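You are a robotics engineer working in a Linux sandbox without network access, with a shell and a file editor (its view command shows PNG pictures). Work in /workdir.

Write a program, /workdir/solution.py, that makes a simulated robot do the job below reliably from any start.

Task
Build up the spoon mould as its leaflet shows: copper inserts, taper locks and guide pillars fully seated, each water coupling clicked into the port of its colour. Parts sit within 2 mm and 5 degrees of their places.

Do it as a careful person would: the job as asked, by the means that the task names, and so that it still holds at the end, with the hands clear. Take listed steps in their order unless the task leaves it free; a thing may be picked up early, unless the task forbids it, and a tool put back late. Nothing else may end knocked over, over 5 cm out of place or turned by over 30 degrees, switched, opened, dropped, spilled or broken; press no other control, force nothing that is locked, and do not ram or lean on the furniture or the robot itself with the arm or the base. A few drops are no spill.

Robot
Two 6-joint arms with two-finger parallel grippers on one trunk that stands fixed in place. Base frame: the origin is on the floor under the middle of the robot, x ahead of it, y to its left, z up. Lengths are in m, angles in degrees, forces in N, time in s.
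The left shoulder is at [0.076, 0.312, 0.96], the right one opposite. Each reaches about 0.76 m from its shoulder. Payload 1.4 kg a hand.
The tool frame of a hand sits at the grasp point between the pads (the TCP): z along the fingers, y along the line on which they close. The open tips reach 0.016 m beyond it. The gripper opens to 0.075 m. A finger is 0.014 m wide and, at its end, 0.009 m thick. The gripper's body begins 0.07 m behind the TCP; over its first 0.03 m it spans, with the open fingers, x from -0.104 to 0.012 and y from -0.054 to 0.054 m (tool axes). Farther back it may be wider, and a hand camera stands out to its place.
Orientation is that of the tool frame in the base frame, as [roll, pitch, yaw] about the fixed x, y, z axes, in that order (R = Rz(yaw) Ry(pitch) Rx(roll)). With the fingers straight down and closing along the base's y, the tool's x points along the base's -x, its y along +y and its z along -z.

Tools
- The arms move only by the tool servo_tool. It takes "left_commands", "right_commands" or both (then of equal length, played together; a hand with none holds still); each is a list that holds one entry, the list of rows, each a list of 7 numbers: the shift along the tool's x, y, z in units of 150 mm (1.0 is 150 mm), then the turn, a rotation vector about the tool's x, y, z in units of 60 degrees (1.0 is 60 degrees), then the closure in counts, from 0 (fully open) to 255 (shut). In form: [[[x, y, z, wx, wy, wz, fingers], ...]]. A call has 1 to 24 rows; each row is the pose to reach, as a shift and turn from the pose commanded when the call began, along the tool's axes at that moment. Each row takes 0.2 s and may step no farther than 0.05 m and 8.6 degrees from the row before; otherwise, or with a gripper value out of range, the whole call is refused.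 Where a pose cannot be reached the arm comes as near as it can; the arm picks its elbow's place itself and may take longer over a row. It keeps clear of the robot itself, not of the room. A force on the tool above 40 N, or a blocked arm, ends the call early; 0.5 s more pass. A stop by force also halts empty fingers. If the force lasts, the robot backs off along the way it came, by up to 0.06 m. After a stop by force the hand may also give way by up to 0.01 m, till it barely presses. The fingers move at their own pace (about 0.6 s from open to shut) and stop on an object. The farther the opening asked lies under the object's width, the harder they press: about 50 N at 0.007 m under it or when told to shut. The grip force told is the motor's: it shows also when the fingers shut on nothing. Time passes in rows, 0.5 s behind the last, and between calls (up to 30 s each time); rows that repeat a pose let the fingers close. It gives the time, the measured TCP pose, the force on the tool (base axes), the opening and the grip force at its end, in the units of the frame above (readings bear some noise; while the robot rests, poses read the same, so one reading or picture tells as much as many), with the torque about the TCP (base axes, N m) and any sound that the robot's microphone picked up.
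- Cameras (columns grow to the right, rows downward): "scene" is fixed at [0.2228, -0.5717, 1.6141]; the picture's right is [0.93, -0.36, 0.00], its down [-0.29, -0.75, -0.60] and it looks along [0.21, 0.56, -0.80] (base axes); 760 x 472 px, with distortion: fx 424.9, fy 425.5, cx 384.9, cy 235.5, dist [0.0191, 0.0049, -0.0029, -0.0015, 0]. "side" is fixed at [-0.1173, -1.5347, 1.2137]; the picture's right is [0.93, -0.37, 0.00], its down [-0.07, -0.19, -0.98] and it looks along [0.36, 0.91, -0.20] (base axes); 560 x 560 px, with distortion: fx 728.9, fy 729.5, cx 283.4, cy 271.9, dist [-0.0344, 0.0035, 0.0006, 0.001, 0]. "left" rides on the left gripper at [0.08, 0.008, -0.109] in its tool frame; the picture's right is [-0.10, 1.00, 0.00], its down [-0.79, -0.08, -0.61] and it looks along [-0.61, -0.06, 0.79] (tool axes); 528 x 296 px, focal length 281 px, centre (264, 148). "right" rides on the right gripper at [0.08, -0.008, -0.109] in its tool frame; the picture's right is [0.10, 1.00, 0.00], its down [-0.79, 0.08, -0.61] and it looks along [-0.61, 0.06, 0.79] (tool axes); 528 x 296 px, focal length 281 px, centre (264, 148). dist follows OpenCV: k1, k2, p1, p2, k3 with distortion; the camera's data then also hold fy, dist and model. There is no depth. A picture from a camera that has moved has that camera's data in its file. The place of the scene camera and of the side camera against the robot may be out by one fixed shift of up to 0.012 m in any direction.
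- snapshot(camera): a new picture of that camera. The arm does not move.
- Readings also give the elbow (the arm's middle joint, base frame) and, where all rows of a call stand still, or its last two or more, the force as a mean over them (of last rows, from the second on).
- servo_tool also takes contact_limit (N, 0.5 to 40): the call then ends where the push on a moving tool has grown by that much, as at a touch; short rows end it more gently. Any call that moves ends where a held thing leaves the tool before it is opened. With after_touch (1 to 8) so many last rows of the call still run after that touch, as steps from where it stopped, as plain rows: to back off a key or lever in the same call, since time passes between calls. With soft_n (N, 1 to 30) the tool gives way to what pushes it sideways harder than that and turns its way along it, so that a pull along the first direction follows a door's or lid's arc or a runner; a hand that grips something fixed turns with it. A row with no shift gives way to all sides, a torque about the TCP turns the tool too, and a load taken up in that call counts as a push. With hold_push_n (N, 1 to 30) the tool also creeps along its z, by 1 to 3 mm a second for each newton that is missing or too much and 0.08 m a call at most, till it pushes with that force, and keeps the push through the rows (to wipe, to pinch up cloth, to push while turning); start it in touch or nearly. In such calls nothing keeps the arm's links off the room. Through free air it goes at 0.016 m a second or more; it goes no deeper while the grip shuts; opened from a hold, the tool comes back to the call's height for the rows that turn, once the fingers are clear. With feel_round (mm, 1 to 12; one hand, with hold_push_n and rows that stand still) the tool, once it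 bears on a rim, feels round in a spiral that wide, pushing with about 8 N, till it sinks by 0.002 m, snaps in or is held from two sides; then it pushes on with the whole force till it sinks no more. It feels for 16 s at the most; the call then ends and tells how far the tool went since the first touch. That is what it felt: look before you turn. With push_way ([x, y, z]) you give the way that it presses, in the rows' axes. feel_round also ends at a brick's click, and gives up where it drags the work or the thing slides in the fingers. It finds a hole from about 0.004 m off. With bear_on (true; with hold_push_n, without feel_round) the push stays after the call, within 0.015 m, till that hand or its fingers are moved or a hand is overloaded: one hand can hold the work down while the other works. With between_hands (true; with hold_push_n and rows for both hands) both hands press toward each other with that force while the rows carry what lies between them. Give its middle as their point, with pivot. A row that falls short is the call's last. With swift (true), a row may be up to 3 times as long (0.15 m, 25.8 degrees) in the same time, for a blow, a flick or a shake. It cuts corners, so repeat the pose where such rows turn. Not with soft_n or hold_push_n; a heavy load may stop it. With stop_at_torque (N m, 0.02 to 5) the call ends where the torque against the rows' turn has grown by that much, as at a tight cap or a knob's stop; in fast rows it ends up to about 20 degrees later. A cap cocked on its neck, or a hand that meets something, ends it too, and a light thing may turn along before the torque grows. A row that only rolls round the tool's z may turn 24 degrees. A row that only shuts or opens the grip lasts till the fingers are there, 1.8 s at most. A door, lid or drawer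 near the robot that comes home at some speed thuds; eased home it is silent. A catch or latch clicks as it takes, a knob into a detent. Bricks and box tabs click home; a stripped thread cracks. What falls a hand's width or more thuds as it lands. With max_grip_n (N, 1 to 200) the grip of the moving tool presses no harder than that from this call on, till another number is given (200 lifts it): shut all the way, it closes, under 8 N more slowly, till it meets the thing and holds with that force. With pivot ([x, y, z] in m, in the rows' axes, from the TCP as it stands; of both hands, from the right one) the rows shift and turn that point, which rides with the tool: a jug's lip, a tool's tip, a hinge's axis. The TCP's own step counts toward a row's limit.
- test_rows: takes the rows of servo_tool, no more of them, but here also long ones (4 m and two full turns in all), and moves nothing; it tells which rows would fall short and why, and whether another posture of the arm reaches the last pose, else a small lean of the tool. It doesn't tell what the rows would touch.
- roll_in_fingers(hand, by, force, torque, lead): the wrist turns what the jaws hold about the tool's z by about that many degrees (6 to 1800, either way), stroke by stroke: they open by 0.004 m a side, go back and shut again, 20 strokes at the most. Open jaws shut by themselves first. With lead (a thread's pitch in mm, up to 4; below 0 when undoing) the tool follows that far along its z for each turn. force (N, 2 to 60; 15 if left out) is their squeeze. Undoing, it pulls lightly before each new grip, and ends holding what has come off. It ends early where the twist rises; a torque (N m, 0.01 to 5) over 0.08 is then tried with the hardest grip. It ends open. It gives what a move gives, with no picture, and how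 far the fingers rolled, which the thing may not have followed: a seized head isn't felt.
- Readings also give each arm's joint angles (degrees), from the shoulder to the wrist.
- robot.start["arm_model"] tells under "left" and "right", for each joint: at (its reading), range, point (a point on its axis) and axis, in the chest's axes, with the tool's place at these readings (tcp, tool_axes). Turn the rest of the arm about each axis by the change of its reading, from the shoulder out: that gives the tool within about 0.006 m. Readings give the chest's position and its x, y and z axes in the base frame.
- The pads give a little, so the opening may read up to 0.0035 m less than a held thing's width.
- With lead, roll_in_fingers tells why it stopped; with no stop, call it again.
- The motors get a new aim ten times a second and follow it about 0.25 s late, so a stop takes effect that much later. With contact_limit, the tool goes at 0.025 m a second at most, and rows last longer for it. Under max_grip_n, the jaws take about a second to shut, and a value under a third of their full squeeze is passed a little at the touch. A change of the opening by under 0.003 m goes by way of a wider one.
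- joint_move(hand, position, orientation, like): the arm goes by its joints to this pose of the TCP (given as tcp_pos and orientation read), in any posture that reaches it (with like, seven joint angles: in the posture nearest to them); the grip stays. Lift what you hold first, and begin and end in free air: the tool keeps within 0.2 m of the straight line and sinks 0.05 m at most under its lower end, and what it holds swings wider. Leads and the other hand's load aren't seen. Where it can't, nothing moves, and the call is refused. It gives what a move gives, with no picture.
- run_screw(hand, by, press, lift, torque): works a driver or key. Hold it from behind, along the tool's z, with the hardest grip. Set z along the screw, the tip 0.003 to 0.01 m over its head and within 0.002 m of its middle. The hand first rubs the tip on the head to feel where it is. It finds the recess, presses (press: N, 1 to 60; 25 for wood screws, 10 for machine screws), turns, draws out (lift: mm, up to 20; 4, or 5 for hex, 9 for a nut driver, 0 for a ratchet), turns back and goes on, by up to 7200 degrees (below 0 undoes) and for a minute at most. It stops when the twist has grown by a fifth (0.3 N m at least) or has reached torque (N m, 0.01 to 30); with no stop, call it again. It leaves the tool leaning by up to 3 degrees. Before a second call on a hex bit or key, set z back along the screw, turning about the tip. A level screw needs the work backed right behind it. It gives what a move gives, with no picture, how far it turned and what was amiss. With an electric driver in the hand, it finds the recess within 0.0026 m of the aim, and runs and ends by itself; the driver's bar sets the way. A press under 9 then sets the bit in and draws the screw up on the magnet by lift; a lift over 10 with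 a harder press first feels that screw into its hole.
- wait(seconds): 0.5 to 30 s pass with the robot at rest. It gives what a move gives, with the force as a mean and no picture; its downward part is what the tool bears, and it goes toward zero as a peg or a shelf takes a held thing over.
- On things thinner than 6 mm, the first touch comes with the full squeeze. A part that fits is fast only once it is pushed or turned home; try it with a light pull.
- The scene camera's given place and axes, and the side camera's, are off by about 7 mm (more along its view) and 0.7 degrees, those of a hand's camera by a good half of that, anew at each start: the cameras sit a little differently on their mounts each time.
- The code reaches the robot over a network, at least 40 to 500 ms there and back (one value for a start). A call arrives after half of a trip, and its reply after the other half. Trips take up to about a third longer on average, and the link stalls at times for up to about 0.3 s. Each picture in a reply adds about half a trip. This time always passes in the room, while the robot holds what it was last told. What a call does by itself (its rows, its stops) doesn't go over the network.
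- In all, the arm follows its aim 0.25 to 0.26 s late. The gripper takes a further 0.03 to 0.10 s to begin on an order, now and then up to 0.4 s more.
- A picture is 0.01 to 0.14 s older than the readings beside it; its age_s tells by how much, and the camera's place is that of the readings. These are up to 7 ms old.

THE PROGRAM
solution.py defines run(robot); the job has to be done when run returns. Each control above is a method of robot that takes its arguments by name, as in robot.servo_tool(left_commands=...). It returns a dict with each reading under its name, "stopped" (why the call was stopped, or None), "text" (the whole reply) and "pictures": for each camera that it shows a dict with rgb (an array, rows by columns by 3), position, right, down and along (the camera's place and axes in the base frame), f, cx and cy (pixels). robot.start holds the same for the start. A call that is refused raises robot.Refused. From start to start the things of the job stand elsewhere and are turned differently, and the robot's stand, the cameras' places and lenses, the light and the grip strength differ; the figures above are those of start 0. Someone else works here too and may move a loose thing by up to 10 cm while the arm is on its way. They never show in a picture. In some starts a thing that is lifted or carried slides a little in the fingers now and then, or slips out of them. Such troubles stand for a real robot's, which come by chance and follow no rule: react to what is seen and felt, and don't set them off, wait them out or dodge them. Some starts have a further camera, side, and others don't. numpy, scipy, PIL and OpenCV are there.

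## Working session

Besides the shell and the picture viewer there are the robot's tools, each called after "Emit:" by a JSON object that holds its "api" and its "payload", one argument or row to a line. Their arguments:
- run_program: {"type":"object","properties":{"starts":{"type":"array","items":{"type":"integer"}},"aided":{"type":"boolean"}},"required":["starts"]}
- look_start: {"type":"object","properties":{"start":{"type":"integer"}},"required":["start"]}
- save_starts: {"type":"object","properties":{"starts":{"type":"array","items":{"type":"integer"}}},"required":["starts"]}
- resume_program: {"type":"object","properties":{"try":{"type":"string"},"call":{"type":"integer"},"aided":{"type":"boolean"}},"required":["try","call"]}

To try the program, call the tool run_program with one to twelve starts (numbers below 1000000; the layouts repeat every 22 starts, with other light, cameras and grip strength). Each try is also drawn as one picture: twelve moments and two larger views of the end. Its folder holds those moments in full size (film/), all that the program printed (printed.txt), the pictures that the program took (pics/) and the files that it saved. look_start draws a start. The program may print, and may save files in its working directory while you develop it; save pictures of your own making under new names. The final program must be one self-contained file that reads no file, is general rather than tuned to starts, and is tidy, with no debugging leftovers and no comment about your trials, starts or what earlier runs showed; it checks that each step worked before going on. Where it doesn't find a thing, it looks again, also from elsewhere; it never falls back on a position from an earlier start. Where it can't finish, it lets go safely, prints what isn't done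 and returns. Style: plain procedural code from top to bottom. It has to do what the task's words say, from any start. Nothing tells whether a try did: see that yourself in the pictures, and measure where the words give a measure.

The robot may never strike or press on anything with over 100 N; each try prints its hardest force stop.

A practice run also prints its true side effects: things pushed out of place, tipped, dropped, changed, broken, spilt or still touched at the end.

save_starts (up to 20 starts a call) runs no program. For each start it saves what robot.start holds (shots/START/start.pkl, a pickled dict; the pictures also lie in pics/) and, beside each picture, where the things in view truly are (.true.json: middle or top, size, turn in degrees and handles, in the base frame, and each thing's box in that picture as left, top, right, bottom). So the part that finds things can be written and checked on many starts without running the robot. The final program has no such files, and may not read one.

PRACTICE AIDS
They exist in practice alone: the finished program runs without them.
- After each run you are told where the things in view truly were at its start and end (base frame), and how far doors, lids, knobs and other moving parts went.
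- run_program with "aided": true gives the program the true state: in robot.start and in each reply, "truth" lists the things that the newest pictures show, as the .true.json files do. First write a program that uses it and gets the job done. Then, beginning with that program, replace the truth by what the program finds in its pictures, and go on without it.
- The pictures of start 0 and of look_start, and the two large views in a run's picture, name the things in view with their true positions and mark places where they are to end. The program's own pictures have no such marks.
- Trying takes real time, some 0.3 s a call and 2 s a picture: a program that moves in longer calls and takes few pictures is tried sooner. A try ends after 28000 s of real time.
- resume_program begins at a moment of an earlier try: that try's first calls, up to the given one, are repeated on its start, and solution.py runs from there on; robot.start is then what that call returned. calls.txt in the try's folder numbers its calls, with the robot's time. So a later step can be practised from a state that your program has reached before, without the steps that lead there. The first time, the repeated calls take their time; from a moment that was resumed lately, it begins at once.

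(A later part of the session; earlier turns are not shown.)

View /workdir/runs/059_start295/film.png

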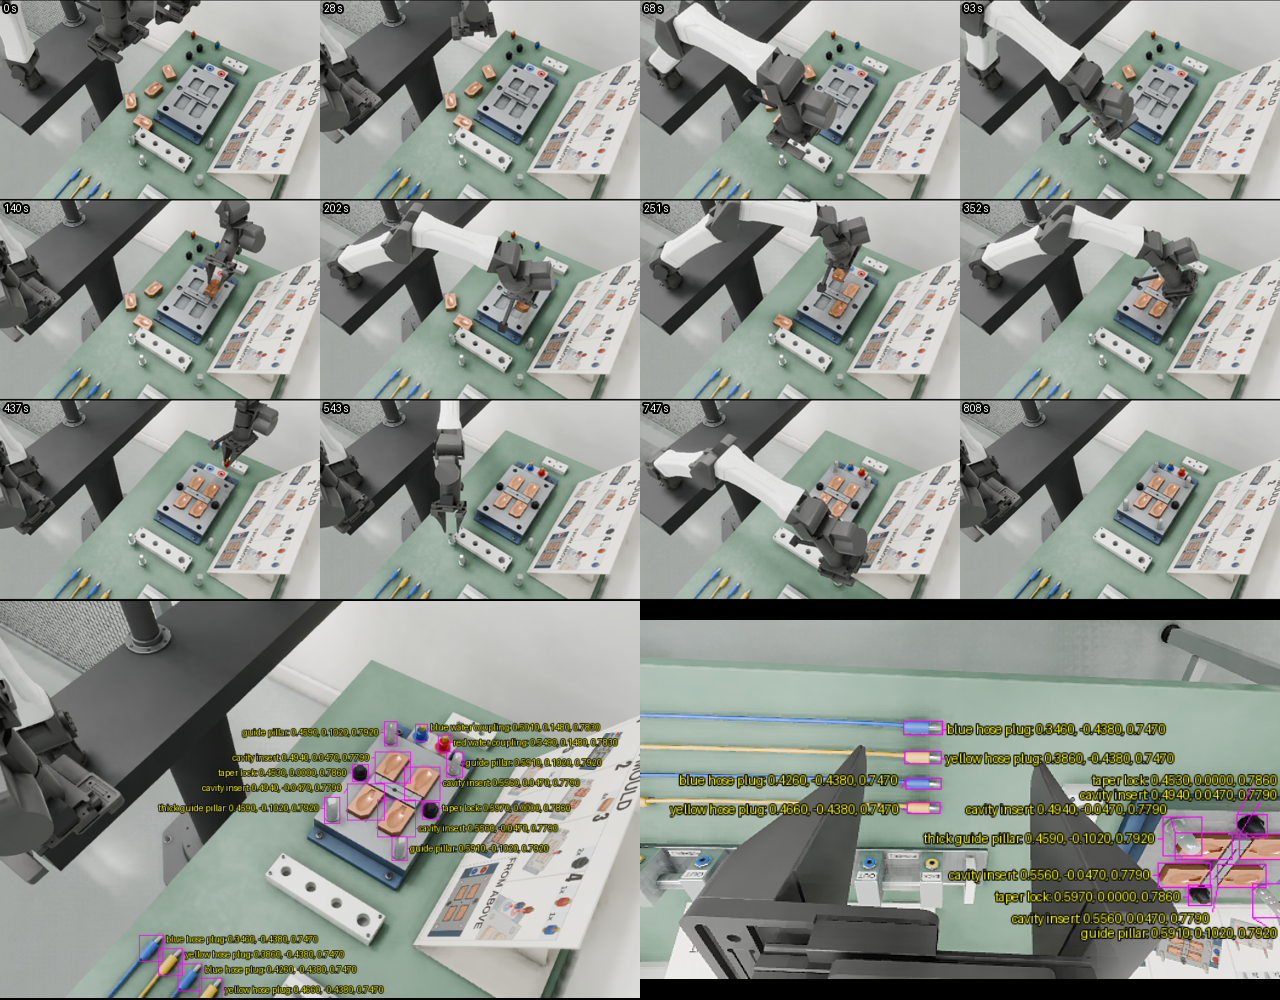

